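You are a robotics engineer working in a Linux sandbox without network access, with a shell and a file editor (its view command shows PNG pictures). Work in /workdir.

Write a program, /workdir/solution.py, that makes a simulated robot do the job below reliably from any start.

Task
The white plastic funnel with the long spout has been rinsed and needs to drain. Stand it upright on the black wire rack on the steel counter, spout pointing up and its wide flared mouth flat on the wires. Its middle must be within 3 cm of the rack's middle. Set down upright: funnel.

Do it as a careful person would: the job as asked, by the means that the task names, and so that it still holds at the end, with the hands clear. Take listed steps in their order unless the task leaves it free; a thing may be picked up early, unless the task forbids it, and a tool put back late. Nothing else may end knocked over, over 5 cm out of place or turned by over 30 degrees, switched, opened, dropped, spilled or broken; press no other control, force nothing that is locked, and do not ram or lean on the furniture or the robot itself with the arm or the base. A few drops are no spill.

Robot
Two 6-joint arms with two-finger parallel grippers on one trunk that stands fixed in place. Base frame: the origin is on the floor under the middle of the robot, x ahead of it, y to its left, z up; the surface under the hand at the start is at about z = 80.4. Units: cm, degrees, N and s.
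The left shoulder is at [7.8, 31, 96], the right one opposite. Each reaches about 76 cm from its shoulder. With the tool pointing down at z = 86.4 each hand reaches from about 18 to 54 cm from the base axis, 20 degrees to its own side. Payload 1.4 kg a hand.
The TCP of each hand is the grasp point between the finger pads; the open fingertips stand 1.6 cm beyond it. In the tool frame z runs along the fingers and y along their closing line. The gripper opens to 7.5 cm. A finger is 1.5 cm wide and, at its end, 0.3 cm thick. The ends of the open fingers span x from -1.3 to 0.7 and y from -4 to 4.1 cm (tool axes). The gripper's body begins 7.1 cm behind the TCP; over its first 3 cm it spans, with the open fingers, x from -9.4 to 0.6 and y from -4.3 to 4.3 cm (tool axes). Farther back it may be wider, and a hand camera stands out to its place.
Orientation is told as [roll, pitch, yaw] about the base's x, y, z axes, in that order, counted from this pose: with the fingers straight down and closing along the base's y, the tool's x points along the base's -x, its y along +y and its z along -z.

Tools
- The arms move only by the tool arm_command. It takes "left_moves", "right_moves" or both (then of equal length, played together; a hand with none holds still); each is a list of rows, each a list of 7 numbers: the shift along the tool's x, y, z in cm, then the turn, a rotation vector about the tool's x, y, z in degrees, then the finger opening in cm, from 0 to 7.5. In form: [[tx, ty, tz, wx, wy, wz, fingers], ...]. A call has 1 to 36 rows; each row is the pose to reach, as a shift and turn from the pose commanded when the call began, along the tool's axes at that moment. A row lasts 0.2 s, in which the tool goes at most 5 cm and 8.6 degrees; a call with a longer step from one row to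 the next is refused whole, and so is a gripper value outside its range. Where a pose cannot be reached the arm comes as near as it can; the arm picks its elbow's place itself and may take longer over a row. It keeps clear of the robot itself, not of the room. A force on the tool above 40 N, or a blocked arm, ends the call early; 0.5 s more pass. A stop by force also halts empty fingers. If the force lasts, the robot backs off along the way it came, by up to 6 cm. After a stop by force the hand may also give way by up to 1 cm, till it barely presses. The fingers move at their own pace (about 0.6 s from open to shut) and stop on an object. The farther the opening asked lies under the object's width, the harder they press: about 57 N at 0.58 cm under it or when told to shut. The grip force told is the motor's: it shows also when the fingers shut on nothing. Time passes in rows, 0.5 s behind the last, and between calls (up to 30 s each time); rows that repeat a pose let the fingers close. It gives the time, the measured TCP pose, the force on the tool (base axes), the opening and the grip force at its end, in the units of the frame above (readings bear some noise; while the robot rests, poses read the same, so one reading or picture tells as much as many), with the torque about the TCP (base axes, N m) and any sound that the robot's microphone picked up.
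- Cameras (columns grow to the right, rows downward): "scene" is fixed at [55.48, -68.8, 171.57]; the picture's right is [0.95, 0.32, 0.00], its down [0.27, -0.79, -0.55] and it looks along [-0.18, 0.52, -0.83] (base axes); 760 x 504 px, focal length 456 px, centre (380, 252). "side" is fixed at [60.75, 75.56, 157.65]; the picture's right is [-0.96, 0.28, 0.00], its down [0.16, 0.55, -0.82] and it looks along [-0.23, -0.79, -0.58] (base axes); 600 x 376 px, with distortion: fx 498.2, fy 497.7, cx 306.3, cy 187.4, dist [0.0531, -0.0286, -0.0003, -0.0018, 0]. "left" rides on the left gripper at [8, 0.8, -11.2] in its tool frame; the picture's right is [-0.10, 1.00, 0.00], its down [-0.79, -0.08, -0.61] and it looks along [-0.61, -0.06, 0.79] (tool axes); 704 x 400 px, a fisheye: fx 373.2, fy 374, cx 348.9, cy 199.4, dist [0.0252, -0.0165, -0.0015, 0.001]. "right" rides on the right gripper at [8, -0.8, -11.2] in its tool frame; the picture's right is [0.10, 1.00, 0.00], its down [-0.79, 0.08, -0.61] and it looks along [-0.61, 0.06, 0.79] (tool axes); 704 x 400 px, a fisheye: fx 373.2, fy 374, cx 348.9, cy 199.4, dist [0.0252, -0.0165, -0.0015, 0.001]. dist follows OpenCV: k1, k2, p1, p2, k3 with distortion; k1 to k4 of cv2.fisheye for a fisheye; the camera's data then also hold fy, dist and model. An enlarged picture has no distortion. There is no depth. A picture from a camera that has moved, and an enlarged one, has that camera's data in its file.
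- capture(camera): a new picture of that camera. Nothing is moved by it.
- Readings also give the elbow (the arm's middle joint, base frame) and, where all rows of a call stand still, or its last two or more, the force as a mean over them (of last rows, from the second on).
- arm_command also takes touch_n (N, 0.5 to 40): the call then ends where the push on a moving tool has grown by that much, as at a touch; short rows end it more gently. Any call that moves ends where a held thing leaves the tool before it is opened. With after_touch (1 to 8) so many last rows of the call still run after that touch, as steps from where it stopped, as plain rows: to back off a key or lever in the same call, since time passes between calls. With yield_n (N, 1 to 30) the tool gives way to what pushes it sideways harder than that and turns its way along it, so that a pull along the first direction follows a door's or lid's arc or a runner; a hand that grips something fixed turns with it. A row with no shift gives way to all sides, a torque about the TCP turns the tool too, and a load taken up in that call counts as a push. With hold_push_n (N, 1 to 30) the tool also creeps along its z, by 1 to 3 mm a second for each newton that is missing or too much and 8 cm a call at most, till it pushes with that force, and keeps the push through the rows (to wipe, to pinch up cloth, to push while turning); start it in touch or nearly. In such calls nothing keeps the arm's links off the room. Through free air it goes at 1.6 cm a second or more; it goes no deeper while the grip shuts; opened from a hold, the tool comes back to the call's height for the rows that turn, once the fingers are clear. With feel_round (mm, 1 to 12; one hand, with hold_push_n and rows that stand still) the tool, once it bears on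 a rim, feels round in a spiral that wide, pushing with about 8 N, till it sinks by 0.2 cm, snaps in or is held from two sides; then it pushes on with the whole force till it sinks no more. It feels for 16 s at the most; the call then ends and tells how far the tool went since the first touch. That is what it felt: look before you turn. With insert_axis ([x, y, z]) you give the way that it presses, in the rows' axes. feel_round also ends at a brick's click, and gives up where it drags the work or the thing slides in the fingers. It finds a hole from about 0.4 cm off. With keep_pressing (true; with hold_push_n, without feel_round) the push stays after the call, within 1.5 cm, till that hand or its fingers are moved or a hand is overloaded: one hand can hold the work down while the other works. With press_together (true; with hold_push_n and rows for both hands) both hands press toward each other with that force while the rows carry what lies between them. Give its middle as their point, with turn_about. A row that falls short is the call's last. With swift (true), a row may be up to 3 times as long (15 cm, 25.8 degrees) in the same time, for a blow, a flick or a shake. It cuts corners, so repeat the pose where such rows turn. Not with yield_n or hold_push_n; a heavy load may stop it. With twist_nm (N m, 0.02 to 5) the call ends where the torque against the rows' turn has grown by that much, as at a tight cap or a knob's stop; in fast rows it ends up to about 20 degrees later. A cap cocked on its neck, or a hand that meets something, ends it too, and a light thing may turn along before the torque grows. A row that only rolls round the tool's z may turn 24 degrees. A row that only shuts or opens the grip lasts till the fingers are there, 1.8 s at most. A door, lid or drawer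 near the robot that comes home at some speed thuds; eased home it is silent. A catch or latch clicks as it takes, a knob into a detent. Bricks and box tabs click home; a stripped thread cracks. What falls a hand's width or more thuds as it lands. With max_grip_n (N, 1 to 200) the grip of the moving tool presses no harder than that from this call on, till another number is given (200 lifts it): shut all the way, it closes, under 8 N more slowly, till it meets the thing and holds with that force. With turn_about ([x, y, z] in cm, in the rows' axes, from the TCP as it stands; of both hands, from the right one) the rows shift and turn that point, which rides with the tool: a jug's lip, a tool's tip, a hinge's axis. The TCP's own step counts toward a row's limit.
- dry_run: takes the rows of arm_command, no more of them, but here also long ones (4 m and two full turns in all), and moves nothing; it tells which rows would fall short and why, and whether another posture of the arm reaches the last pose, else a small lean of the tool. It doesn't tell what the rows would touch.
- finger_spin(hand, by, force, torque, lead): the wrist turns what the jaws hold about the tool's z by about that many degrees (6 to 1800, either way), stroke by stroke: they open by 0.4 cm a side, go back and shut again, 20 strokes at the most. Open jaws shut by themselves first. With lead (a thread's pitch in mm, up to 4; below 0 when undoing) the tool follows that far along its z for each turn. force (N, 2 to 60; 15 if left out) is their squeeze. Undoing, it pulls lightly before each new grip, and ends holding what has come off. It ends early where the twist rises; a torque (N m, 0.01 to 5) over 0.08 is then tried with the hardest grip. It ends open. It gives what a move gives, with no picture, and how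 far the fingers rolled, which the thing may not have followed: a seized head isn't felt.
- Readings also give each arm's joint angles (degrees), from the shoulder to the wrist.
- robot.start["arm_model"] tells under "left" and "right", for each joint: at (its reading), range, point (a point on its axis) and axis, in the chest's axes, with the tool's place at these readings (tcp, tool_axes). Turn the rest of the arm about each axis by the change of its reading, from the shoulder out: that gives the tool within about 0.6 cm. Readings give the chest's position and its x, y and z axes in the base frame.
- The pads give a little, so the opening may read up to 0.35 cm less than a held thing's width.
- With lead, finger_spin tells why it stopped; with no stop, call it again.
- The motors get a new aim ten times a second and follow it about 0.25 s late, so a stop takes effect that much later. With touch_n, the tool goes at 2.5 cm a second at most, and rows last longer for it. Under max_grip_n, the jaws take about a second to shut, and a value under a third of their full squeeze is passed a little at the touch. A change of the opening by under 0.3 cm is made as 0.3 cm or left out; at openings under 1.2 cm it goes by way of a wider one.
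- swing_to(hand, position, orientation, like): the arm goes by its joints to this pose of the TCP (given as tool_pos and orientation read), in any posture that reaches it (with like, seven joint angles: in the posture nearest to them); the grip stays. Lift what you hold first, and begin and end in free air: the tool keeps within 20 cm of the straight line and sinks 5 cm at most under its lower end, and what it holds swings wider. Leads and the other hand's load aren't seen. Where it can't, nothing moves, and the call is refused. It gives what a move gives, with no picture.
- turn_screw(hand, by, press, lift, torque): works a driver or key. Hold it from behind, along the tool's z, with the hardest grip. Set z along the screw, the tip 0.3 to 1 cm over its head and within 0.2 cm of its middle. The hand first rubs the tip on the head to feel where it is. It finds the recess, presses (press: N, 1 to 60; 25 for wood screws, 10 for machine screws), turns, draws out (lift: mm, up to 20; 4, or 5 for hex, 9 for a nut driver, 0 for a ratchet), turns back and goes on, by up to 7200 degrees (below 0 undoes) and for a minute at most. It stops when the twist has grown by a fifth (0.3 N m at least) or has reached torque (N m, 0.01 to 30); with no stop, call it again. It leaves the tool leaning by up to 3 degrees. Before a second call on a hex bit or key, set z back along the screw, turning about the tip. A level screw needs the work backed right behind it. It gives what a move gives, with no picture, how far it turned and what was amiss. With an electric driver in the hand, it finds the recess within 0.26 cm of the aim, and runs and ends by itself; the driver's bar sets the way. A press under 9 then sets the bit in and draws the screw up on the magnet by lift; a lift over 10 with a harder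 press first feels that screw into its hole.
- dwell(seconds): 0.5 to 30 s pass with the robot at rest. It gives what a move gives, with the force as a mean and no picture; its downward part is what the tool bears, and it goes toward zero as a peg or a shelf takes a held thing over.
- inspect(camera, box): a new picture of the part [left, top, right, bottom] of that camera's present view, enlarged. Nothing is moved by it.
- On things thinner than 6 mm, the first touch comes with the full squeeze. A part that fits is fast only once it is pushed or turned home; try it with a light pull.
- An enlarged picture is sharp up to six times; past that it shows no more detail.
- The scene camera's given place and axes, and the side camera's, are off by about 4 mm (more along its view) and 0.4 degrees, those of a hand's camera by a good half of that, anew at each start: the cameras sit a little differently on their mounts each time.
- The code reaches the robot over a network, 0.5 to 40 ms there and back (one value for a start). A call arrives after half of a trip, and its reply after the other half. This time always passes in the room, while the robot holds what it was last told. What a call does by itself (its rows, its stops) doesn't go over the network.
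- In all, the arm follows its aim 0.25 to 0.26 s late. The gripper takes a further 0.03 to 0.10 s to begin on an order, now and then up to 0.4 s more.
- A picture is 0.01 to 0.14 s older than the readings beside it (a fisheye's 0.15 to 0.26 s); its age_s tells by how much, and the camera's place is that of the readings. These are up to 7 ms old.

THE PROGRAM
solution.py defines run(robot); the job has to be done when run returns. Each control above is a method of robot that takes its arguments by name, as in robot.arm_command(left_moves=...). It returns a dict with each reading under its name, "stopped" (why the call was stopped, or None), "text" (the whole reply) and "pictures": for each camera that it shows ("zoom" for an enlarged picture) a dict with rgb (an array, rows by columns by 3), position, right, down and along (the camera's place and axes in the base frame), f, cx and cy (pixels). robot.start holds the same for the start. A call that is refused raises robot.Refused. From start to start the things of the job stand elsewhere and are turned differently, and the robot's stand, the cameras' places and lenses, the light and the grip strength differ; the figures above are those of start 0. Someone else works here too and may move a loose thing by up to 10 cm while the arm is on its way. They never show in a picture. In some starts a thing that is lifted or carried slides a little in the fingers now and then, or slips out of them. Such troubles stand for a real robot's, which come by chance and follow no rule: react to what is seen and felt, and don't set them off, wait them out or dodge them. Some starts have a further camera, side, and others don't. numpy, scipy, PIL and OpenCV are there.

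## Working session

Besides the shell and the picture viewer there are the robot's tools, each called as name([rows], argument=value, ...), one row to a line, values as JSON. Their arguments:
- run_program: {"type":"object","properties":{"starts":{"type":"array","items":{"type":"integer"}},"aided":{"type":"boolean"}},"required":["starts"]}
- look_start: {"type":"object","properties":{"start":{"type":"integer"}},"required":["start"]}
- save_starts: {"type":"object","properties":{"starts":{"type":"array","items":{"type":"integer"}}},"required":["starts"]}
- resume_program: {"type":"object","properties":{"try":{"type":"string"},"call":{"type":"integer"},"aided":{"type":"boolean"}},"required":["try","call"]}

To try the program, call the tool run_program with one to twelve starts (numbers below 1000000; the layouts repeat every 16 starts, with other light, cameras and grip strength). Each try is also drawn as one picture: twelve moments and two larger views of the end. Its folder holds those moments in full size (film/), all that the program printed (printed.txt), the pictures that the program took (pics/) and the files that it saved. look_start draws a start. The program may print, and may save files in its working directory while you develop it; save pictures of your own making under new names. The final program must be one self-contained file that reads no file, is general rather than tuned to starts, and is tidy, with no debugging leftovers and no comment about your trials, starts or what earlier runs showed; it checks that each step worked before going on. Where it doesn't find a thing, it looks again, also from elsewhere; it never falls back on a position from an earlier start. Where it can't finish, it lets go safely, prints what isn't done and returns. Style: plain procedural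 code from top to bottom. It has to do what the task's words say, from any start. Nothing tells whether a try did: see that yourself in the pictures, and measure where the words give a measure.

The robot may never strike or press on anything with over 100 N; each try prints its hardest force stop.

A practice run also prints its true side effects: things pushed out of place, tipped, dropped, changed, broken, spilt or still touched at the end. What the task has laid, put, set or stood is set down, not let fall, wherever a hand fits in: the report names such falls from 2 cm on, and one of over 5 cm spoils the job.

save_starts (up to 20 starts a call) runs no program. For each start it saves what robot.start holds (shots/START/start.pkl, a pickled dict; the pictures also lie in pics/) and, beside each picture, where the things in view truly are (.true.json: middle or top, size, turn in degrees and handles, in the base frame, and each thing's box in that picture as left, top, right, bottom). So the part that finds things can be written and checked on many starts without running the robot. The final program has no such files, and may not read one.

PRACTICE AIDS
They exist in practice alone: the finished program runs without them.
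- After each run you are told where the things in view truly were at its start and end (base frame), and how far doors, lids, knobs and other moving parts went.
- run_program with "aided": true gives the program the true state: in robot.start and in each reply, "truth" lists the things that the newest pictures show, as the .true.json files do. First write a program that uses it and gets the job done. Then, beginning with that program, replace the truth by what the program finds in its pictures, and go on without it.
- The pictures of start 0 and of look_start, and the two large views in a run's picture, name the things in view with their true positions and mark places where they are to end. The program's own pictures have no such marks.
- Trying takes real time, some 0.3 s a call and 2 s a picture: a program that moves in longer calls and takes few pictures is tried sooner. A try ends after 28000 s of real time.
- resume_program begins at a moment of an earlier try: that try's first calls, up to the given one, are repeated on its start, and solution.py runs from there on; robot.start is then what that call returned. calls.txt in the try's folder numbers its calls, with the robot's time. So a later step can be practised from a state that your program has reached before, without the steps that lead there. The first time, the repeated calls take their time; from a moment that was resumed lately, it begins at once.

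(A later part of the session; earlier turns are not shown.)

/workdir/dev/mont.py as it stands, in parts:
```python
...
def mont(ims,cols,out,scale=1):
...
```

```bash
cd /workdir; cat dev/vision.py
```

```text
import cv2
import numpy as np
from scipy.spatial.transform import Rotation

UP = np.array([0.0, 0.0, 1.0])
COUNTER_Z = 80.4
RACK_Z = COUNTER_Z + 1.8
RACK_HALF = np.array([19.75, 12.75])
BOWL_RIM_Z, BOWL_RADIUS = COUNTER_Z + 9.0, 9.2
LENGTH = 16.85
FUNNEL_H = np.array([0.0, 0.55, 0.6, 2.65, 4.95, 6.95, LENGTH])
FUNNEL_R = np.array([4.62, 4.62, 3.75, 3.68, 2.56, 1.98, 1.57])
FUNNEL_RINGS = [(0.0, 3.6), (0.0, 4.62), (0.55, 4.62), (0.6, 3.75), (LENGTH, 1.57), (LENGTH, 1.44)]
WORK_AREA = np.array([[25.0, -65.0], [95.0, 55.0]])


def unit(v):
    return v / np.linalg.norm(v, axis=-1, keepdims=True)


def turn(vector):
    return Rotation.from_rotvec(vector, degrees=True).as_matrix()


def angle_between(a, b):
    return np.degrees(np.arccos(np.clip(np.sum(a * b, axis=-1), -1.0, 1.0)))


def grid(*axes):
    return np.stack(np.meshgrid(*axes, indexing="ij"), -1).reshape(-1, len(axes))


def make_view(picture):
    """A picture without distortion, as log brightness, with its camera."""
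    rgb = picture["rgb"]
    lens = np.array([[picture["f"], 0, picture["cx"] - 0.5], [0, picture.get("fy", picture["f"]), picture["cy"] - 0.5], [0, 0, 1.0]])
    if "dist" in picture:
        model = cv2.fisheye if picture["model"] == "fisheye" else cv2
        maps = model.initUndistortRectifyMap(lens, np.array(picture["dist"], float), np.eye(3), lens, rgb.shape[1::-1], cv2.CV_32FC1)
        rgb = cv2.remap(rgb, *maps, cv2.INTER_CUBIC, borderMode=cv2.BORDER_REPLICATE)
    axes = np.array([picture["right"], picture["down"], picture["along"]], float)
    return {"eye": np.array(picture["position"], float), "matrix": lens @ axes, "f": picture["f"], "log": np.log(rgb.astype(np.float32) + 20.0)}


def project(view, points):
    q = (points - view["eye"]).astype(np.float32) @ view["matrix"].T.astype(np.float32)
    return q[..., :2] / np.maximum(q[..., 2:], 0.1)


def sample(view, image, points):
    return cv2.remap(image, project(view, points), None, cv2.INTER_LINEAR)


def in_picture(view, points):
    pixels = project(view, points)
    return np.all((pixels > 1) & (pixels < np.array(view["log"].shape[1::-1]) - 2), axis=-1)


def pixels_per_cm(view, point):
    return view["f"] / np.linalg.norm(point - view["eye"])


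def edge_map(view, blur, seam=0):
    """Edge strength from 0 to 1 as a vector at twice the edge's angle; dark lines under seam pixels wide are left out."""
    image = cv2.GaussianBlur(view["log"], (0, 0), blur)
    if seam:
        image = cv2.morphologyEx(image, cv2.MORPH_CLOSE, cv2.getStructuringElement(cv2.MORPH_ELLIPSE, (seam, seam)))
    gx, gy = cv2.Scharr(image, -1, 1, 0, scale=1 / 32), cv2.Scharr(image, -1, 0, 1, scale=1 / 32)
    energy = (gx * gx + gy * gy).mean(2)
    floor = 6 * np.percentile(energy[::4, ::4], 25) + ((0.008 if seam else 0.015) / blur) ** 2
    return np.dstack([(gx * gx - gy * gy).mean(2), (2 * gx * gy).mean(2)]) / (energy + floor)[..., None].astype(np.float32)


def wire_map(view, scale):
    """Strength of thin dark lines, from 0 to 1."""
    grey = cv2.GaussianBlur(view["log"].mean(2), (0, 0), max(0.6, 0.07 * scale))
    size = 2 * int(max(2, 0.45 * scale)) + 1
    depth = cv2.morphologyEx(grey, cv2.MORPH_BLACKHAT, cv2.getStructuringElement(cv2.MORPH_ELLIPSE, (size, size))) ** 2
    return depth / (depth + 0.12 ** 2)


def edge_support(view, edges, points, tangents):
    """How well the picture's edges agree with the outlines points[k], point by point."""
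    middle = points[len(points) // 2]
    along = unit(project(view, middle + 0.1 * tangents) - project(view, middle - 0.1 * tangents) + 1e-6)
    found = sample(view, edges, points)
    return found[..., 0] * (along[:, 1] ** 2 - along[:, 0] ** 2) - found[..., 1] * (2 * along[:, 0] * along[:, 1])


def climb(score, start, spread, random, rounds=8, count=400):
    """Maximise score (of an array of parameter rows) by sampling ever closer round the best rows."""
    best, covariance = np.array(start, float), np.diag(np.square(spread))
    for _ in range(rounds):
        rows = random.multivariate_normal(best, covariance, count)
        rows[0] = best
        values = score(rows)
        order = np.argsort(-values)[: count // 10]
        offsets = rows[order] - rows[order].mean(0)
        best, covariance = rows[order[0]], 0.15 * covariance + offsets.T @ offsets / len(order)
    return best, float(values[order[0]])


def rack_lines(step):
    """Points on the rack's frame, on its wires, in its meshes and on the bare counter round it."""
    def outline(grow):
        a, b = RACK_HALF + grow
        return np.vstack([grid(np.arange(-18, 18.1, step), [-b, b]), grid([-a, a], np.arange(-11, 11.1, step))])
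    across, lengthwise = np.arange(-14, 15) * 1.25, np.arange(-3, 4) * 3.25
    gaps_x, gaps_y = np.arange(-14.5, 15) * 1.25, np.arange(-3.5, 4) * 3.25
    wires = np.vstack([grid(across, gaps_y), grid(gaps_x, lengthwise)])
    return outline(0.0), wires, grid(gaps_x, gaps_y), np.vstack([outline(1.2), outline(2.4)])


def rack_points(rows, local):
    """Base-frame places of rack points for rows of (x, y, z, yaw)."""
    c, s = np.cos(np.radians(rows[:, 3:])), np.sin(np.radians(rows[:, 3:]))
    x, y = local.T
    return rows[:, None, :3] + np.stack([c * x - s * y, s * x + c * y, np.full((len(rows), len(x)), -0.15)], -1)


def search_rack(view):
    """Rough (x, y, z, yaw) of the rack: a field of wires with bare counter round it, in a view from above."""
    cell, reach = 0.5, 28.0
    xs, ys = (np.arange(lo - reach, hi + reach, cell) for lo, hi in WORK_AREA.T)
    plane = np.dstack([*np.meshgrid(xs, ys, indexing="ij"), np.full((len(xs), len(ys)), RACK_Z)])
    wires = wire_map(view, pixels_per_cm(view, np.append(WORK_AREA.mean(0), RACK_Z)))
    above = sample(view, cv2.GaussianBlur(wires, (0, 0), 1.0), plane)
    u, v = np.meshgrid(*[np.arange(-reach, reach + cell, cell)] * 2, indexing="ij")
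    best, best_value = None, -np.inf
    for yaw in np.arange(0.0, 180.0, 3.0):
        c, s = np.cos(np.radians(yaw)), np.sin(np.radians(yaw))
        out = np.maximum(np.abs(c * u + s * v) - RACK_HALF[0], np.abs(c * v - s * u) - RACK_HALF[1])
        parts = ((out < 0, 1.0), (np.abs(out) < 0.5, 0.5), ((out > 0.8) & (out < 3.5), -1.5))
        template = sum(weight * part / part.sum() for part, weight in parts).astype(np.float32)
        _, value, _, (j, i) = cv2.minMaxLoc(cv2.matchTemplate(above, template, cv2.TM_CCORR))
        if value > best_value:
            best, best_value = np.array([xs[i] + reach, ys[j] + reach, RACK_Z, yaw]), value
    return best


def fit_rack(view, rack):
    """The rack's pose near a rough one, and by how much its wires stand out from its meshes there."""
    scale = pixels_per_cm(view, rack[:3])
    sharp = wire_map(view, scale)
    lines = rack_lines(1.0)
    for blur, spread, weights in ((0.35, [1.0, 1.0, 0.3, 2.0], (1, 0, 0, -1)), (0.08, [0.2, 0.2, 0.4, 0.4], (1, 1, -1, 0))):
        wires = cv2.GaussianBlur(sharp, (0, 0), blur * scale)
        def score(rows):
            total = sum(w * sample(view, wires, rack_points(rows, part)).mean(1) for w, part in zip(weights, lines) if w)
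            return total - 0.003 * (rows[:, 2] - RACK_Z) ** 2
        rack, _ = climb(score, rack, spread, np.random.default_rng(0))
    frame, on_wires, meshes, around = (sample(view, sharp, rack_points(rack[None], part)).mean() for part in lines)
    return rack, (float(frame - around), float(on_wires - meshes))


def funnel_outline(foot, axis, eye, step):
    """The funnel's edges as seen from eye (points, tangents, heights over the mouth) and points on its plain face."""
    eye_h = (eye - foot) @ axis
    toward = unit(eye - foot - eye_h * axis + 1e-6)
    eye_r = (eye - foot) @ toward
    h = np.arange(1.0, LENGTH, step)
    r = np.interp(h, FUNNEL_H, FUNNEL_R)
    slope = (np.interp(h + 0.1, FUNNEL_H, FUNNEL_R) - np.interp(h - 0.1, FUNNEL_H, FUNNEL_R)) / 0.2
    c = (r + slope * (eye_h - h)) / max(eye_r, 1e-3)
    h, r, slope, c = (a[np.abs(c) < 0.95] for a in (h, r, slope, c))
    points, tangents = [], []
    for s in (np.sqrt(1 - c * c), -np.sqrt(1 - c * c)):
        points.append(np.stack([r * c, r * s, h], -1))
        tangents.append(np.stack([slope * c, slope * s, np.ones_like(h)], -1))
    for ring_h, ring_r in FUNNEL_RINGS:
        t = np.linspace(0, 2 * np.pi, int(np.sqrt(ring_r) * 7 / step), endpoint=False)
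        points.append(np.stack([ring_r * np.cos(t), ring_r * np.sin(t), np.full_like(t, ring_h)], -1))
        tangents.append(np.stack([-np.sin(t), np.cos(t), np.zeros_like(t)], -1))
    points, tangents = np.vstack(points), np.vstack(tangents)
    rays = points[:, None] + unit([eye_r, 0, eye_h] - points)[:, None] * np.geomspace(0.1, 20, 40)[:, None]
    seen = ~np.any(np.hypot(rays[..., 0], rays[..., 1]) < np.interp(rays[..., 2], FUNNEL_H, FUNNEL_R, 0, 0) - 0.02, axis=1)
    face_h, t = grid(np.arange(3.0, 15.1, 1.5), [-0.4, 0.0, 0.4]).T
    face_r = np.interp(face_h, FUNNEL_H, FUNNEL_R)
    face = np.stack([face_r * np.cos(t), face_r * np.sin(t), face_h], -1)
    frame = np.array([toward, np.cross(axis, toward), axis])
    return foot + points[seen] @ frame, tangents[seen] @ frame, points[seen, 2], foot + face @ frame


def search_funnel(view, area, tilts, keep):
    """The best few (foot, axis) for a funnel that rests within area at one of these tilts."""
    scale = pixels_per_cm(view, np.append(area.mean(0), COUNTER_Z))
    edges = cv2.GaussianBlur(edge_map(view, 0.8), (0, 0), 0.15 * scale)
    wires = wire_map(view, scale)
    shifts = grid(np.arange(-7, 7, 0.5), np.arange(-7, 7, 0.5), [0.0])[:, None]
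    found = []
    for tilt in np.radians(tilts):
        for bearing in np.linspace(0, 2 * np.pi, max(1, int(48 * np.sin(tilt))), endpoint=False):
            axis = np.array([np.sin(tilt) * np.cos(bearing), np.sin(tilt) * np.sin(bearing), np.cos(tilt)])
            height = COUNTER_Z + 1.1 + FUNNEL_R[0] * np.sin(tilt)
            for foot in grid(*(np.arange(lo + 7, hi + 7, 14.0) for lo, hi in area.T), [height]):
                points, tangents, _, face = funnel_outline(foot, axis, view["eye"], 1.0)
                values = edge_support(view, edges, points + shifts, tangents).mean(1) - 0.3 * sample(view, wires, face + shifts).mean(1)
                found.append((values.max(), foot + shifts[values.argmax(), 0], axis))
    chosen = []
    for value, foot, axis in sorted(found, key=lambda item: -item[0]):
        if all(np.linalg.norm(foot - other[0]) > 3 or angle_between(axis, other[1]) > 20 for other in chosen):
            chosen.append((foot, axis, value))
            if len(chosen) == keep:
                break
    return chosen


def fit_funnel(view, guesses, shift, lean, shares, seam=0):
    """The best pose within about shift (cm) and lean (degrees) of any guess, as (foot, axis, support).

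    support tells how well the edges of the bell, the spout and its tip are seen; shares weighs these three.
    """
    scale = pixels_per_cm(view, guesses[0][0] + 10 * guesses[0][1])
    sharp, wires = edge_map(view, max(0.8, min(0.07 * scale, 1.5)), seam), wire_map(view, scale)
    stages = [(cv2.GaussianBlur(sharp, (0, 0), blur * scale), part) for blur, part in ((0.25, 1.0), (0.1, 0.3), (0.02, 0.1))]
    random = np.random.default_rng(0)
    fits = []
    for guess_foot, guess_axis in guesses:
        foot, axis = guess_foot, guess_axis
        for edges, part in stages:
            points, tangents, heights, face = funnel_outline(foot, axis, view["eye"], 0.5)
            parts = np.array([heights < 7, (heights >= 7) & (heights < LENGTH), heights == LENGTH]) & in_picture(view, points)
            parts = parts / np.maximum(parts.sum(1, keepdims=True), [[25], [15], [5]])
            middle = foot + 12 * axis
            across = np.linalg.svd(axis[None])[2][1:]

            def score(rows):
                turns = turn(rows[:, 3:] @ across).transpose(0, 2, 1)
                places = middle + rows[:, None, :3]
                support = edge_support(view, edges, (points - middle) @ turns + places, tangents) @ (shares @ parts)
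                clutter = sample(view, wires, (face - middle) @ turns + places).mean(1)
                stray = np.sum((places[:, 0] - guess_foot - 12 * guess_axis) ** 2, axis=1) / shift ** 2
                return support - 0.3 * clutter - 0.005 * (stray + (angle_between(axis @ turns, guess_axis) / lean) ** 2)

            row, value = climb(score, np.zeros(5), part * np.array([shift] * 3 + [lean] * 2), random)
            support = parts @ edge_support(view, sharp, ((points - middle) @ turn(row[3:] @ across).T + middle + row[:3])[None], tangents)[0]
            axis = turn(row[3:] @ across) @ axis
            foot = middle + row[:3] - 12 * axis
        fits.append((value, foot, axis, support))
    return max(fits, key=lambda fit: fit[0])[1:]
```

```bash
cd /workdir; cat dev/exp2.py; echo ------; cat dev/exp3.py; echo -----; cat dev/t1.py; echo ----; cat dev/t4.py; echo; cat dev/t2.py; cat dev/mont.py; ls runs
```

```text
def run(robot):
    arm = {"reading": robot.start, "opening": {"left": OPEN, "right": OPEN}, "aim": {}}
    for hand in ("left", "right"):
        arm["aim"][hand] = measured(arm, hand)
    log = []
    T = {}
    def see(tag, cams=('scene',), quiet=False):
        for c in cams:
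            if c not in robot.start['pictures']: continue
            r = robot.capture(camera=c)
            for t in r['truth']: T[t['name']] = t
            log.append((tag, c, r['pictures'][c], r['truth'], {k: v for k, v in arm['reading'].items() if k not in ('pictures', 'text', 'arm_model')}))
        f, k = T['stuffing funnel'], T['cooling rack']
        r = arm['reading']
        if not quiet: print(tag, r['clock'], hand, r[hand + '_tool_pos'], r[hand + '_orientation'], 'w', r[hand + '_grip_width'], 'F', r[hand + '_wrist_force'], '| fun', f['centre'], f['tilt'], 'rack', k['centre'], k['yaw'], r['stopped'] or '')
        return np.array(f['centre']), np.array(k['centre'])
    def zoom(tag, p, half):
        for cam in ('scene', 'side'):
            if cam not in robot.start['pictures']: continue
            pic = robot.start['pictures'][cam]
            d = np.array(p) - pic['position']
            z = d @ pic['along']; u = pic['cx'] + pic['f'] * (d @ pic['right']) / z; v = pic['cy'] + pic['f'] * (d @ pic['down']) / z
            h = half * pic['f'] / z
            H, W = pic['rgb'].shape[:2]
            try:
                r = robot.inspect(camera=cam, box=[int(max(0, u - h)), int(max(0, v - h)), int(min(W, u + h)), int(min(H, v + h))])
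                log.append((tag, 'zoom' + cam, r['pictures']['zoom'], r['truth'], {k: v for k, v in arm['reading'].items() if k not in ('pictures', 'text', 'arm_model')}))
            except robot.Refused as e: print(e)
    for t in robot.start['truth']: T[t['name']] = t
    for hand in ("left", "right"):
        p, R = measured(arm, hand)
        if p[2] < 100: move(robot, arm, hand, np.array([p[0], p[1], 102.]), R)
        swing(robot, arm, hand, *park_pose(hand))
    for leg in range(5):
        F, K = see('park', ('scene', 'side'))
        zoom('park', F, 12)
        if T['stuffing funnel']['tilt'] > 20: print('LYING'); break
        if np.hypot(*(F - K)[:2]) < 2: break
        dip = 22
        goal = K.copy()
        if max(polar('left', K)[0], polar('left', F)[0]) < 70: hand = 'left'
        elif max(polar('right', K)[0], polar('right', F)[0]) < 68: hand = 'right'
        else:
            hand = 'left'; dip = 12
            c = polar(hand, K); goal = from_polar(hand, min(c[0] - 4, 73.5), c[1], K[2])
            if c[0] > 85: hand = 'right'; goal = K.copy()
        depth = 1.0
        rf, af, _ = polar(hand, F); z = F[2] + 4
        move(robot, arm, hand, from_polar(hand, max(rf - 14, 36), af, 106), tool_axes(af, dip))
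        for k in range(3):
            move(robot, arm, hand, from_polar(hand, rf - 8, af, z), tool_axes(af, dip))
            F2, K = see('pre', ('scene', hand))
            if np.linalg.norm(F2 - F) < 0.5: break
            print('MOVED'); F = F2; rf, af, _ = polar(hand, F)
            move(robot, arm, hand, from_polar(hand, rf - 12, polar(hand, arm['aim'][hand][0])[1], z), arm['aim'][hand][1])
        move(robot, arm, hand, from_polar(hand, rf + depth, af, z), tool_axes(af, dip), pace=1.2)
        see('at', (hand,))
        set_fingers(robot, arm, hand, 0)
        see('shut', (hand,))
        rk, ak, _ = polar(hand, goal)
        st = move(robot, arm, hand, from_polar(hand, min(rf + depth, 71.5), af, 105), tool_axes(af, dip), pace=1.5)
        see('lift', (hand, 'scene'))
        if not st:
            st = move(robot, arm, hand, from_polar(hand, min(rk + depth, 71.5), ak, 105), tool_axes(ak, dip), pace=2)
            see('carry', (hand, 'scene'))
        if not st:
            st = move(robot, arm, hand, from_polar(hand, rk + depth, ak, 97.5), tool_axes(ak, dip), pace=1.5)
            see('low', (hand, 'scene', 'side'))
            zoom('low', T['stuffing funnel']['centre'], 12)
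        if not st:
            for zz in np.arange(97, 91.9, -0.5):
                st = move(robot, arm, hand, from_polar(hand, rk + depth, ak, zz), tool_axes(ak, dip))
                r = arm['reading']; f = [t for t in r['truth'] if 'funnel' in t['name']]
                print('   dn', zz, r[hand + '_tool_pos'], r[hand + '_orientation'][1], r[hand + '_wrist_force'], [(t['centre'], t['tilt']) for t in f], st or '')
                if st or r[hand + '_wrist_force'][2] > 10: break
            see('down', (hand,))
        set_fingers(robot, arm, hand, OPEN)
        c = polar(hand, arm['aim'][hand][0])
        move(robot, arm, hand, from_polar(hand, c[0] - 9, c[1], c[2] + 2), tool_axes(c[1], dip), pace=1.5)
        see('back', (hand,))
        move(robot, arm, hand, from_polar(hand, max(c[0] - 16, 34), c[1], 108), tool_axes(c[1], dip + 10))
        move(robot, arm, hand, *park_pose(hand))
    pickle.dump(log, open('log.pkl', 'wb'))
------

def run(robot):
    arm = {"reading": robot.start, "opening": {"left": OPEN, "right": OPEN}, "aim": {}}
    T = {t['name']: t for t in robot.start['truth']}
    for hand in ("left", "right"):
        swing(robot, arm, hand, *park_pose(hand))
    hand = 'left'
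    def see(tag):
        for t in robot.capture(camera='scene')['truth']: T[t['name']] = t
        f = T['stuffing funnel']; r = arm['reading']
        if tag: print(tag, r[hand + '_tool_pos'], 'w', r[hand + '_grip_width'], r[hand + '_gripper_force'], (np.array(f['centre']) - r[hand + '_tool_pos']).round(1), f['tilt'], (r['stopped'] or '')[:60])
        return np.array(f['centre'])
    dip = 22
    for force, depth in ((4, 1), (8, 1), (16, 1), (16, 2.5), (200, 2.5)):
        rf, af, z = polar(hand, see(''))
        move(robot, arm, hand, from_polar(hand, rf - 8, af, 94), tool_axes(af, dip))
        rf, af, z = polar(hand, see(''))
        move(robot, arm, hand, from_polar(hand, rf + depth, af, 94), tool_axes(af, dip), pace=1.2)
        set_fingers(robot, arm, hand, 0, max_grip_n=force)
        see(f'--- {force} {depth} shut')
        st = move(robot, arm, hand, from_polar(hand, rf + depth, af, 105), tool_axes(af, dip), pace=1.5)
        see('lift')
        if not st:
            move(robot, arm, hand, from_polar(hand, rf + depth, af, 93.8), tool_axes(af, dip), pace=1.5)
        set_fingers(robot, arm, hand, OPEN)
-----
import sys,json,pickle,time
sys.path.insert(0,'dev')
from vision import *
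np.set_printoptions(precision=2,suppress=True,linewidth=200)
for i in range(int(sys.argv[1]),int(sys.argv[2])):
    s=pickle.load(open(f'shots/{i}/start.pkl','rb'))
    T={t['name']:t for t in json.load(open(f'shots/{i}/pics/000_scene.true.json'))['things']}
    for c in ('scene','side'):
        if c not in s['pictures']: continue
        v=make_view(s['pictures'][c]);t=time.time()
        k0=search_rack(v);k,q=fit_rack(v,k0);t1=time.time()
        K=T['cooling rack'];F=np.array(T['stuffing funnel']['centre'])-[0,0,8.5]
        cs=search_funnel(v,WORK_AREA,[0],3);t2=time.time()
        print(i,c,'rack',k[:3]-[*K['centre'][:2],82.2],round((k[3]-K['yaw']+90)%180-90,1),np.array(q),'fun',[(round(float(np.linalg.norm(f-F)),1),round(float(val),2)) for f,a,val in cs],round(t1-t,1),round(t2-t1,1))
----
import sys,json,pickle,time,glob
sys.path.insert(0,'dev')
from vision import *
from t2 import draw
from mont import mont
np.set_printoptions(precision=2,suppress=True,linewidth=200)
rng=np.random.default_rng(1);ims=[]
for run in sorted(glob.glob('runs/005*')):
    log=pickle.load(open(run+'/log.pkl','rb'));n={}
    for tag,c,p,T,r in log:
        if not (c in('left','right') and tag in ('pre',)): continue
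        f=[t for t in T if 'funnel' in t['name']]
        if not f: continue
        F=np.array(f[0]['centre']);v=make_view(p);t=time.time();out=[]
        for k in range(3):
            g=F-[0,0,8.5]+rng.normal(0,.8,3)
            if k==2: g=g+p['right']*rng.choice([-7,7])
            foot,axis,q=fit_funnel(v,[(g,UP)]*8,1.5,5,np.array([0.1,0.55,0.35]),seam=9)
            out.append(f'{foot+12*axis-F-[0,0,3.5]} {angle_between(axis,UP):.0f} {q[1:]}')
            if k==0: ims.append(cv2.resize(draw(v,foot,axis,f'{run[9:]} {tag} {c}'),(528,300))[:,100:430])
        print(run[9:],c,' | '.join(out),round(time.time()-t,1))
mont(ims[:24],6,'dev/z.png',0.9)

import sys,json,pickle,time,glob
sys.path.insert(0,'dev')
from vision import *
from mont import mont
np.set_printoptions(precision=2,suppress=True,linewidth=200)
def draw(v,foot,axis,txt=''):
    im=np.clip(np.exp(v['log'])-20,0,255).astype(np.uint8)[...,::-1].copy()
    pts,_,_,face=funnel_outline(foot,axis,v['eye'],0.5)
    for p in project(v,pts): cv2.circle(im,tuple(np.round(p*4).astype(int).tolist()),5,(0,255,0),-1,cv2.LINE_AA,2)
    cv2.putText(im,txt,(5,20),0,.6,(0,255,255),2)
    return im
if __name__=='__main__':
  rng=np.random.default_rng(1)
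  ims=[]
  for run in sorted(glob.glob('runs/005*')):
    log=pickle.load(open(run+'/log.pkl','rb'));n={}
    for tag,c,p,T,r in log:
        kind=sys.argv[1]
        if kind=='zoom' and not c.startswith('zoom'): continue
        if kind=='hand' and not (c in('left','right') and tag in ('pre','at','lift','back')): continue
        n[tag,c]=n.get((tag,c),0)+1
        if n[tag,c]>(2 if kind=='zoom' else 1): continue
        f=[t for t in T if 'funnel' in t['name']]
        if not f: continue
        F=np.array(f[0]['centre'])
        v=make_view(p);t=time.time()
        foot,axis,q=fit_funnel(v,F-[0,0,8.5]+rng.normal(0,.6,3),UP,1.2,5)
        print(run[9:],tag,c,foot+8.5*axis-F,'tilt',round(angle_between(axis,UP),1),f[0]['tilt'],q,round(time.time()-t,2))
        ims.append(cv2.resize(draw(v,foot,axis,f'{run[9:]} {tag} {c}'),(528,340)))
  mont(ims[:24],4,'dev/z.png',0.9)
import sys,cv2,numpy as np
def mont(ims,cols,out,scale=1):
    h=max(i.shape[0] for i in ims);w=max(i.shape[1] for i in ims)
    rows=(len(ims)+cols-1)//cols
    M=np.zeros((rows*h,cols*w,3),np.uint8)
    for k,i in enumerate(ims):
        if i.ndim==2:i=np.dstack([i]*3)
        M[k//cols*h:k//cols*h+i.shape[0],k%cols*w:k%cols*w+i.shape[1]]=i
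    if scale!=1:M=cv2.resize(M,None,fx=scale,fy=scale,interpolation=cv2.INTER_AREA)
    cv2.imwrite(out,M)
002_start1
003_start1
003_start2
003_start8
003_start9
004_start1
004_start2
004_start8
004_start9
005_start0
005_start13
005_start3
005_start4
005_start6
005_start8
006_start1
006_start2
006_start9
```

View /workdir/start0/pics/000_scene.png

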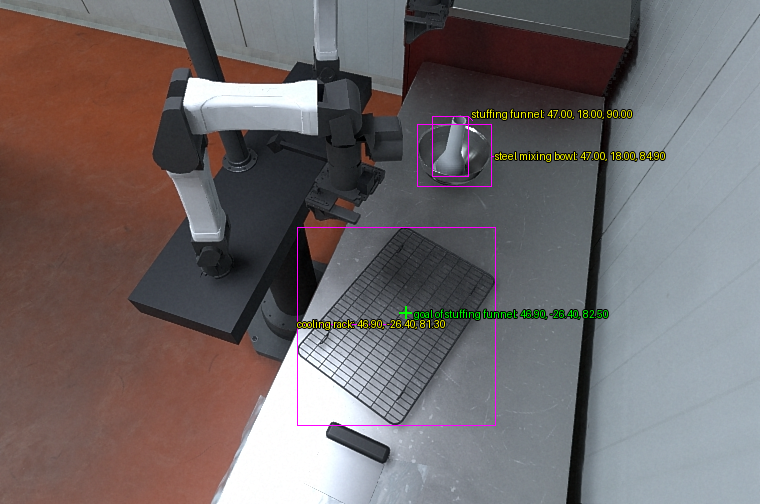

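View /workdir/dev/z.png

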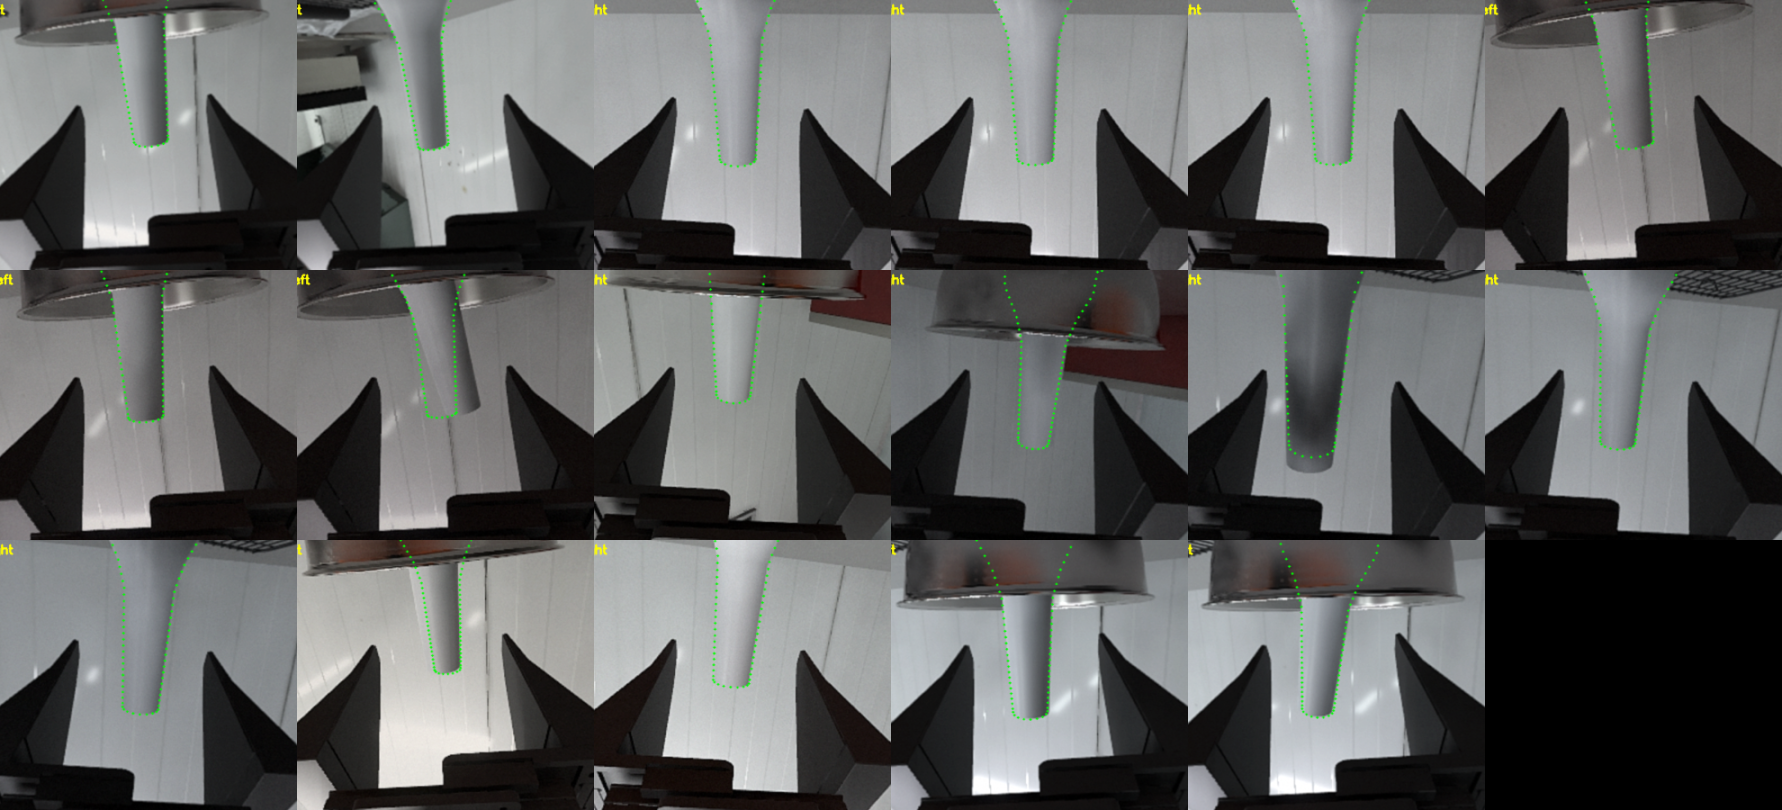

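```bash
cd /workdir; ls runs/005_start8 runs/005_start8/film; cat shots/0/pics/000_scene.true.json; python -c "
import pickle
s=pickle.load(open('shots/0/start.pkl','rb'))
print(s.keys()); print(s['arm_model']); print({k:(v if k!='rgb' else v.shape) for k,v in s['pictures']['left'].items()})
"; cat dev/head.py
```

```text
runs/005_start8:
calls.txt
film
film.png
log.pkl
pics
printed.txt
solution.py

runs/005_start8/film:
00_0s.png
01_2s.png
02_9s.png
03_15s.png
04_15s.png
05_24s.png
06_30s.png
07_30s.png
08_37s.png
09_37s.png
10_46s.png
11_46s.png
{"time_s": 0.0, "things": [{"name": "stuffing funnel", "centre": [47.0, 18.0, 90.0], "size": [9.4, 9.4, 17.0], "yaw": -90.0, "tilt": 0, "foot_top_z": [81.5, 98.5], "box": [432, 116, 468, 176]}, {"name": "cooling rack", "centre": [46.9, -26.4, 81.3], "size": [40.0, 26.0, 1.8], "yaw": 73.0, "tilt": 0, "foot_top_z": [80.4, 82.2], "box": [297, 227, 495, 425]}, {"name": "steel mixing bowl", "centre": [47.0, 18.0, 84.9], "size": [18.7, 18.4, 9.0], "yaw": -90.0, "tilt": 0, "foot_top_z": [80.4, 89.4], "box": [417, 124, 491, 186]}]}dict_keys(['stopped', 'text', 'clock', 'left_tool_pos', 'left_orientation', 'left_wrist_force', 'left_moment', 'left_grip_width', 'left_gripper_force', 'left_joint angles', 'left_elbow', 'right_tool_pos', 'right_orientation', 'right_wrist_force', 'right_moment', 'right_grip_width', 'right_gripper_force', 'right_joint angles', 'right_elbow', 'chest position', 'chest axes', 'pictures', 'arm_model'])
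{'left': {'at': [-28.58, 5.74, 0.0, 89.02, 84.94, 90.49, -28.44], 'range': [[-148.0, 173.0], [-88.0, 118.0], [0.0, 0.0], [2.0, 175.0], [-88.0, 88.0], [2.0, 178.0], [-118.0, 118.0]], 'point': [[6.0, 30.0, -4.09], [7.76, 30.95, 0.0], [7.76, 30.95, 0.0], [10.08, 32.22, 26.27], [31.95, 44.14, 30.21], [35.46, 46.05, 22.84], [31.99, 44.19, 19.28]], 'axis': [[0.0, 0.0, -1.0], [-0.4784, 0.8781, 0.0], [0.0, 0.0, 0.0], [-0.4784, 0.8781, 0.0], [-0.4784, 0.8781, 0.0], [0.8781, 0.4784, 0.0053], [-0.0006, -0.01, 1.0]], 'slides': [False, False, False, False, False, False, False], 'tcp': [27.6, 44.31, 6.18], 'tool_axes': [[-1.0, -0.0025, -0.0006], [-0.0025, 0.9999, 0.01], [0.0006, 0.01, -1.0]]}, 'right': {'at': [24.94, 5.65, 0.0, 88.67, 85.44, 89.95, 24.79], 'range': [[-148.0, 173.0], [-88.0, 118.0], [0.0, 0.0], [2.0, 175.0], [-88.0, 88.0], [2.0, 178.0], [-118.0, 118.0]], 'point': [[6.0, -30.0, -4.09], [7.81, -29.15, 0.0], [7.81, -29.15, 0.0], [10.17, -28.06, 26.27], [32.73, -17.57, 30.41], [36.34, -15.89, 23.03], [32.77, -17.55, 19.48]], 'axis': [[0.0, 0.0, 1.0], [-0.4216, 0.9068, 0.0], [0.0, 0.0, 0.0], [-0.4216, 0.9068, 0.0], [-0.4216, 0.9068, 0.0], [-0.9068, -0.4216, -0.0044], [0.0036, 0.0026, -1.0]], 'slides': [False, False, False, False, False, False, False], 'tcp': [28.42, -17.53, 6.37], 'tool_axes': [[-1.0, -0.0026, -0.0036], [-0.0027, 1.0, 0.0026], [0.0036, 0.0026, -1.0]]}}
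{'position': array([ 19.68,  44.89, 113.31]), 'right': array([0.094 , 0.9955, 0.0094]), 'down': array([ 0.7872, -0.0801,  0.6114]), 'along': array([ 0.6094, -0.0501, -0.7913]), 'f': 373.2, 'cx': 348.9, 'cy': 199.4, 'fy': 374.0, 'dist': array([ 0.0252, -0.0165, -0.0015,  0.001 ]), 'model': 'fisheye', 'age_s': 0.18, 'rgb': (400, 704, 3)}
import pickle
import numpy as np
from scipy.spatial.transform import Rotation as Rot

DOWN = np.diag([-1.0, 1.0, -1.0])
BASE = {'left': np.array([6.0, 30.0]), 'right': np.array([6.0, -30.0])}

def read_pose(r, hand):
    return np.array(r[hand + '_tool_pos'], float), Rot.from_euler('xyz', r[hand + '_orientation'], degrees=True).as_matrix() @ DOWN

def pose_of(hand, c):
    rad, az, z, dip = c
    p = np.array([*(BASE[hand] + rad * np.array([np.cos(np.radians(az)), np.sin(np.radians(az))])), z])
    return p, Rot.from_euler('xyz', [0, dip - 90, az], degrees=True).as_matrix() @ DOWN

def polar(hand, xy):
    d = np.array(xy[:2]) - BASE[hand]
    return np.hypot(*d), np.degrees(np.arctan2(d[1], d[0]))

def show(tag, r, hand, c=None):
    print(tag, 't', r['clock'], 'stopped', r['stopped'], 'pos', r[hand + '_tool_pos'], 'ori', r[hand + '_orientation'], 'F', r[hand + '_wrist_force'], 'w', r[hand + '_grip_width'], r[hand + '_gripper_force'], 'q', r[hand + '_joint angles'], 'pics', list(r.get('pictures', {})))
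    if c is not None:
        print('    aim', pose_of(hand, c)[0].round(2), round(c[3] - 90, 1), round(c[1], 1))

def run(robot):
    cur = {}
    log = []
    def snap(tag, cams):
        for c in cams:
            r = robot.capture(camera=c)
            log.append((tag, c, r))
    def move(hand, c, grip, speed=3.0, **kw):
        c = np.array(c, float); c0 = cur[hand]
        p0, R0 = pose_of(hand, c0); p1, R1 = pose_of(hand, c)
        L = np.sqrt((c[0]-c0[0])**2 + (np.radians(c[1]-c0[1])*max(c[0],c0[0]))**2 + (c[2]-c0[2])**2)
        A = np.degrees(Rot.from_matrix(R0.T @ R1).magnitude())
        n = int(min(36, max(2, np.ceil(1.5 * max(L / speed, A / 7)))))
        rows = []
        for k in range(1, n + 1):
            s = k / n; s = s * s * (3 - 2 * s)
            p, R = pose_of(hand, c0 + s * (c - c0))
            rows.append([*(R0.T @ (p - p0)), *Rot.from_matrix(R0.T @ R).as_rotvec(degrees=True), grip])
        r = robot.arm_command(**{hand + '_moves': [[float(v) for v in row] for row in rows]}, **kw)
        cur[hand] = c
        if r['stopped']: show('move', r, hand, c)
        return r
    def box(cam, p, half):
        pic = robot.start['pictures'][cam]
        d = np.array(p) - pic['position']
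        z = d @ pic['along']; u = pic['cx'] + pic['f'] * (d @ pic['right']) / z; v = pic['cy'] + pic['f'] * (d @ pic['down']) / z
        h = half * pic['f'] / z
        H, W = pic['rgb'].shape[:2]
        return [int(max(0,u - h)), int(max(0,v - h)), int(min(W,u + h)), int(min(H,v + h))]
    T = {t['name']: t for t in robot.start['truth']} if isinstance(robot.start['truth'], list) else {t['name']: t for t in robot.start['truth']['things']}
```

```bash
cd /workdir; for s in 0 3; do grep -v '^park\|^pre' runs/005_start$s/printed.txt | cut -c1-200 | head -24; done; python -c "
import pickle,glob
for run in sorted(glob.glob('runs/005*')):
    log=pickle.load(open(run+'/log.pkl','rb'))
    print(run,[(t,c,p['rgb'].shape[:2],round(p['f'])) for t,c,p,T,r in log if c.startswith('zoom')][:3], len(log))
"; head -20 runs/005_start0/calls.txt | cut -c1-200; ls runs/005_start0/pics | head
```

```text
at 10.4 left [47.63, 17.83, 93.73] [0.3, -67.4, -16.3] w 7.49 F [-3.7, 1.2, 0.6] | fun [47.0, 18.0, 90.0] 0 rack [46.9, -26.4, 81.3] 73.0 
shut 12.0 left [47.65, 17.83, 93.75] [0.1, -67.4, -16.3] w 3.51 F [-2.4, 0.2, 0.3] | fun [47.0, 17.9, 90.0] 0 rack [46.9, -26.4, 81.3] 73.0 
lift 14.2 left [47.74, 17.76, 103.67] [0.1, -66.4, -16.4] w 3.51 F [-0.2, -0.6, -3.3] | fun [47.0, 17.9, 99.8] 1 rack [46.9, -26.4, 81.3] 73.0 
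carry 19.5 left [48.36, -24.71, 105.31] [-0.3, -68.2, -52.0] w 3.51 F [-2.1, 4.6, 0.3] | fun [48.1, -24.6, 101.2] 1 rack [46.9, -26.4, 81.3] 73.0 
low 21.1 left [48.27, -24.73, 95.73] [-0.3, -65.9, -52.0] w 3.51 F [2.1, -2.1, -0.3] | fun [47.8, -24.3, 91.5] 2 rack [46.9, -26.4, 81.3] 73.0 
   dn 97.0 [48.31, -24.79, 95.57] -66.2 [5.0, -5.7, 0.0] [([47.9, -24.4, 91.3], 2)] 
   dn 96.5 [48.29, -24.81, 95.36] -66.3 [4.5, -5.0, 0.2] [([47.9, -24.4, 91.1], 2)] 
   dn 96.0 [48.33, -24.93, 95.02] -67.0 [1.3, -0.4, 0.4] [([48.0, -24.6, 90.8], 1)] 
   dn 95.5 [48.41, -24.98, 95.05] -67.5 [6.5, -9.1, 1.4] [([48.0, -24.7, 90.8], 1)] 
   dn 95.0 [48.54, -25.07, 95.0] -68.2 [7.1, -8.7, 1.8] [([48.1, -24.8, 90.8], 1)] 
   dn 94.5 [48.52, -25.18, 94.95] -68.8 [3.9, -4.9, 1.7] [([48.2, -24.9, 90.8], 1)] 
   dn 94.0 [48.58, -25.28, 94.96] -69.3 [5.3, -5.5, 3.1] [([48.3, -25.0, 90.8], 1)] 
   dn 93.5 [48.63, -25.3, 95.0] -69.8 [3.7, -3.9, 1.7] [([48.4, -25.1, 90.8], 1)] 
   dn 93.0 [48.67, -25.45, 94.93] -70.6 [-0.5, 2.0, 3.3] [([48.4, -25.2, 90.9], 2)] 
   dn 92.5 [48.76, -25.48, 94.95] -71.1 [2.5, -3.2, 3.8] [([48.5, -25.3, 90.8], 1)] 
   dn 92.0 [48.76, -25.59, 94.88] -71.7 [-3.0, 4.3, 3.0] [([48.5, -25.3, 90.8], 1)] 
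down 31.4 left [48.76, -25.59, 94.88] [-0.4, -71.7, -51.9] w 3.51 F [-3.0, 4.3, 3.0] | fun [48.5, -25.3, 90.8] 1 rack [46.9, -26.4, 81.3] 73.0 
back 34.5 left [42.99, -17.85, 93.19] [-0.3, -67.0, -52.0] w 7.49 F [5.7, -7.2, -1.4] | fun [48.7, -25.4, 90.7] 0 rack [46.9, -26.4, 81.3] 73.0 
at 55.5 left [50.12, -23.91, 95.32] [-0.1, -68.8, -50.3] w 7.49 F [-10.4, 12.3, -1.2] | fun [48.7, -25.4, 90.7] 0 rack [46.9, -26.4, 81.3] 73.0 
shut 57.2 left [50.07, -24.0, 95.41] [0.2, -68.7, -50.9] w 3.46 F [-2.0, 2.8, 1.3] | fun [50.0, -24.3, 90.8] 0 rack [46.9, -26.4, 81.3] 73.0 
lift 59.5 left [49.88, -23.77, 104.44] [0.1, -67.7, -50.9] w 3.51 F [-5.7, 5.4, -1.4] | fun [49.8, -24.2, 99.9] 1 rack [46.9, -26.4, 81.3] 73.0 
carry 60.4 left [48.41, -24.67, 102.0] [0.1, -65.3, -52.2] w 3.51 F [4.1, -4.1, -1.7] | fun [48.2, -24.8, 97.1] 4 rack [46.9, -26.4, 81.3] 73.0 
low 62.0 left [48.42, -24.89, 95.71] [0.1, -66.9, -52.2] w 3.51 F [6.9, -7.8, 0.4] | fun [48.3, -25.0, 90.9] 2 rack [46.9, -26.4, 81.3] 73.0 
   dn 97.0 [48.47, -24.98, 95.63] -67.4 [5.5, -7.1, 0.7] [([48.4, -25.1, 90.9], 2)] 
at 12.9 right [67.81, 8.45, 94.66] [0.8, -78.6, 30.8] w 7.51 F [-8.2, -5.5, 0.3] | fun [67.0, 8.0, 90.0] 0 rack [66.0, -33.0, 81.3] 67.0 
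shut 14.2 right [67.94, 8.33, 94.8] [-0.7, -78.7, 32.3] w 3.4 F [-8.1, -4.6, 0.7] | fun [66.8, 8.4, 90.0] 1 rack [66.0, -33.0, 81.3] 67.0 
lift 16.4 right [66.76, 7.67, 102.7] [-0.6, -75.9, 32.3] w 3.4 F [8.6, 3.7, -1.4] | fun [65.5, 7.6, 97.8] 3 rack [66.0, -33.0, 81.3] 67.0 
carry 21.6 right [67.05, -32.8, 103.59] [-0.9, -75.9, -1.8] w 3.4 F [5.6, 0.6, -1.0] | fun [66.0, -32.4, 99.0] 3 rack [66.0, -33.0, 81.3] 67.0 
low 23.2 right [66.87, -32.92, 97.62] [-1.0, -77.3, -1.7] w 3.4 F [0.8, 0.6, 0.2] | fun [65.9, -32.5, 93.1] 1 rack [66.0, -33.0, 81.3] 67.0 
   dn 97.0 [66.87, -32.92, 97.18] -77.4 [-0.2, -0.4, 1.6] [([65.9, -32.5, 92.6], 1)] 
   dn 96.5 [66.87, -32.87, 96.63] -77.4 [1.8, -0.5, 2.5] [([65.9, -32.5, 92.1], 1)] 
   dn 96.0 [66.91, -32.95, 96.13] -77.4 [1.2, 0.9, 1.7] [([65.9, -32.5, 91.6], 1)] 
   dn 95.5 [66.83, -32.96, 95.53] -77.3 [-3.5, 1.7, 2.4] [([65.9, -32.5, 91.0], 2)] 
   dn 95.0 [66.92, -32.92, 95.37] -77.8 [0.0, 0.7, 1.5] [([66.0, -32.5, 90.8], 1)] 
   dn 94.5 [67.03, -32.97, 95.29] -78.5 [0.0, 0.3, 1.9] [([66.2, -32.5, 90.8], 0)] 
   dn 94.0 [67.13, -32.98, 95.28] -79.1 [0.1, 0.2, 3.2] [([66.4, -32.5, 90.8], 0)] 
   dn 93.5 [67.3, -32.99, 95.33] -80.1 [-1.1, 0.7, 4.0] [([66.6, -32.5, 90.8], 1)] 
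   dn 93.0 [67.44, -32.99, 95.35] -81.0 [-0.8, -0.5, 4.8] [([66.8, -32.5, 90.9], 2)] 
   dn 92.5 [67.53, -33.0, 95.37] -81.7 [0.3, -0.4, 4.7] [([67.0, -32.5, 90.9], 3)] 
   dn 92.0 [67.68, -33.05, 95.37] -82.6 [-4.7, 0.4, 6.3] [([67.1, -32.5, 90.9], 3)] 
down 33.5 right [67.68, -33.05, 95.37] [-1.8, -82.6, -1.0] w 3.4 F [-4.7, 0.4, 6.3] | fun [67.1, -32.5, 90.9] 3 rack [66.0, -33.0, 81.3] 67.0 
back 36.6 right [58.04, -32.5, 93.44] [-0.6, -77.2, -2.3] w 7.45 F [4.6, 1.4, -0.6] | fun [67.5, -32.5, 90.7] 0 rack [66.0, -33.0, 81.3] 67.0 
runs/005_start0 [('park', 'zoomscene', (504, 760), 2392), ('park', 'zoomside', (377, 600), 1380), ('low', 'zoomscene', (504, 760), 1913)] 95
runs/005_start13 [('park', 'zoomscene', (504, 760), 2320), ('park', 'zoomside', (377, 600), 1572), ('park', 'zoomscene', (504, 760), 2320)] 45
runs/005_start3 [('park', 'zoomscene', (504, 760), 2410), ('park', 'zoomside', (377, 600), 1330), ('low', 'zoomscene', (504, 760), 1960)] 23
runs/005_start4 [('park', 'zoomscene', (504, 760), 2015), ('park', 'zoomside', (377, 600), 2379), ('low', 'zoomscene', (504, 760), 2524)] 63
runs/005_start6 [('park', 'zoomscene', (504, 760), 2571), ('park', 'zoomside', (377, 600), 1708), ('low', 'zoomscene', (504, 760), 1972)] 42
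runs/005_start8 [('park', 'zoomscene', (504, 760), 2127), ('park', 'zoomside', (377, 600), 2846), ('park', 'zoomscene', (504, 760), 2110)] 26
1 0.9 s swing_to
2 2.3 s swing_to
3 2.3 s capture
4 2.3 s capture
5 2.4 s inspect
6 2.4 s inspect
7 6.8 s arm_command
8 8.3 s arm_command
9 8.3 s capture
10 8.3 s capture
11 10.4 s arm_command
12 10.5 s capture
13 12.0 s arm_command
14 12.0 s capture
15 14.2 s arm_command
16 14.2 s capture
17 14.2 s capture
18 19.5 s arm_command
19 19.6 s capture
20 19.6 s capture
000_left.json
000_left.png
000_right.json
000_right.png
000_scene.json
000_scene.png
000_side.json
000_side.png
003_scene.json
003_scene.png
```

```bash
cd /workdir; python - <<'E'
import sys,cv2,glob
sys.path.insert(0,'dev')
from mont import mont
ims=[]
for i in range(16):
    im=cv2.imread(f'shots/{i}/pics/000_scene.png'); im=cv2.resize(im,(480,320)); cv2.putText(im,str(i),(5,25),0,.8,(0,255,255),2); ims.append(im)
mont(ims,4,'dev/z.png')
E
```

```text
(no output)
```

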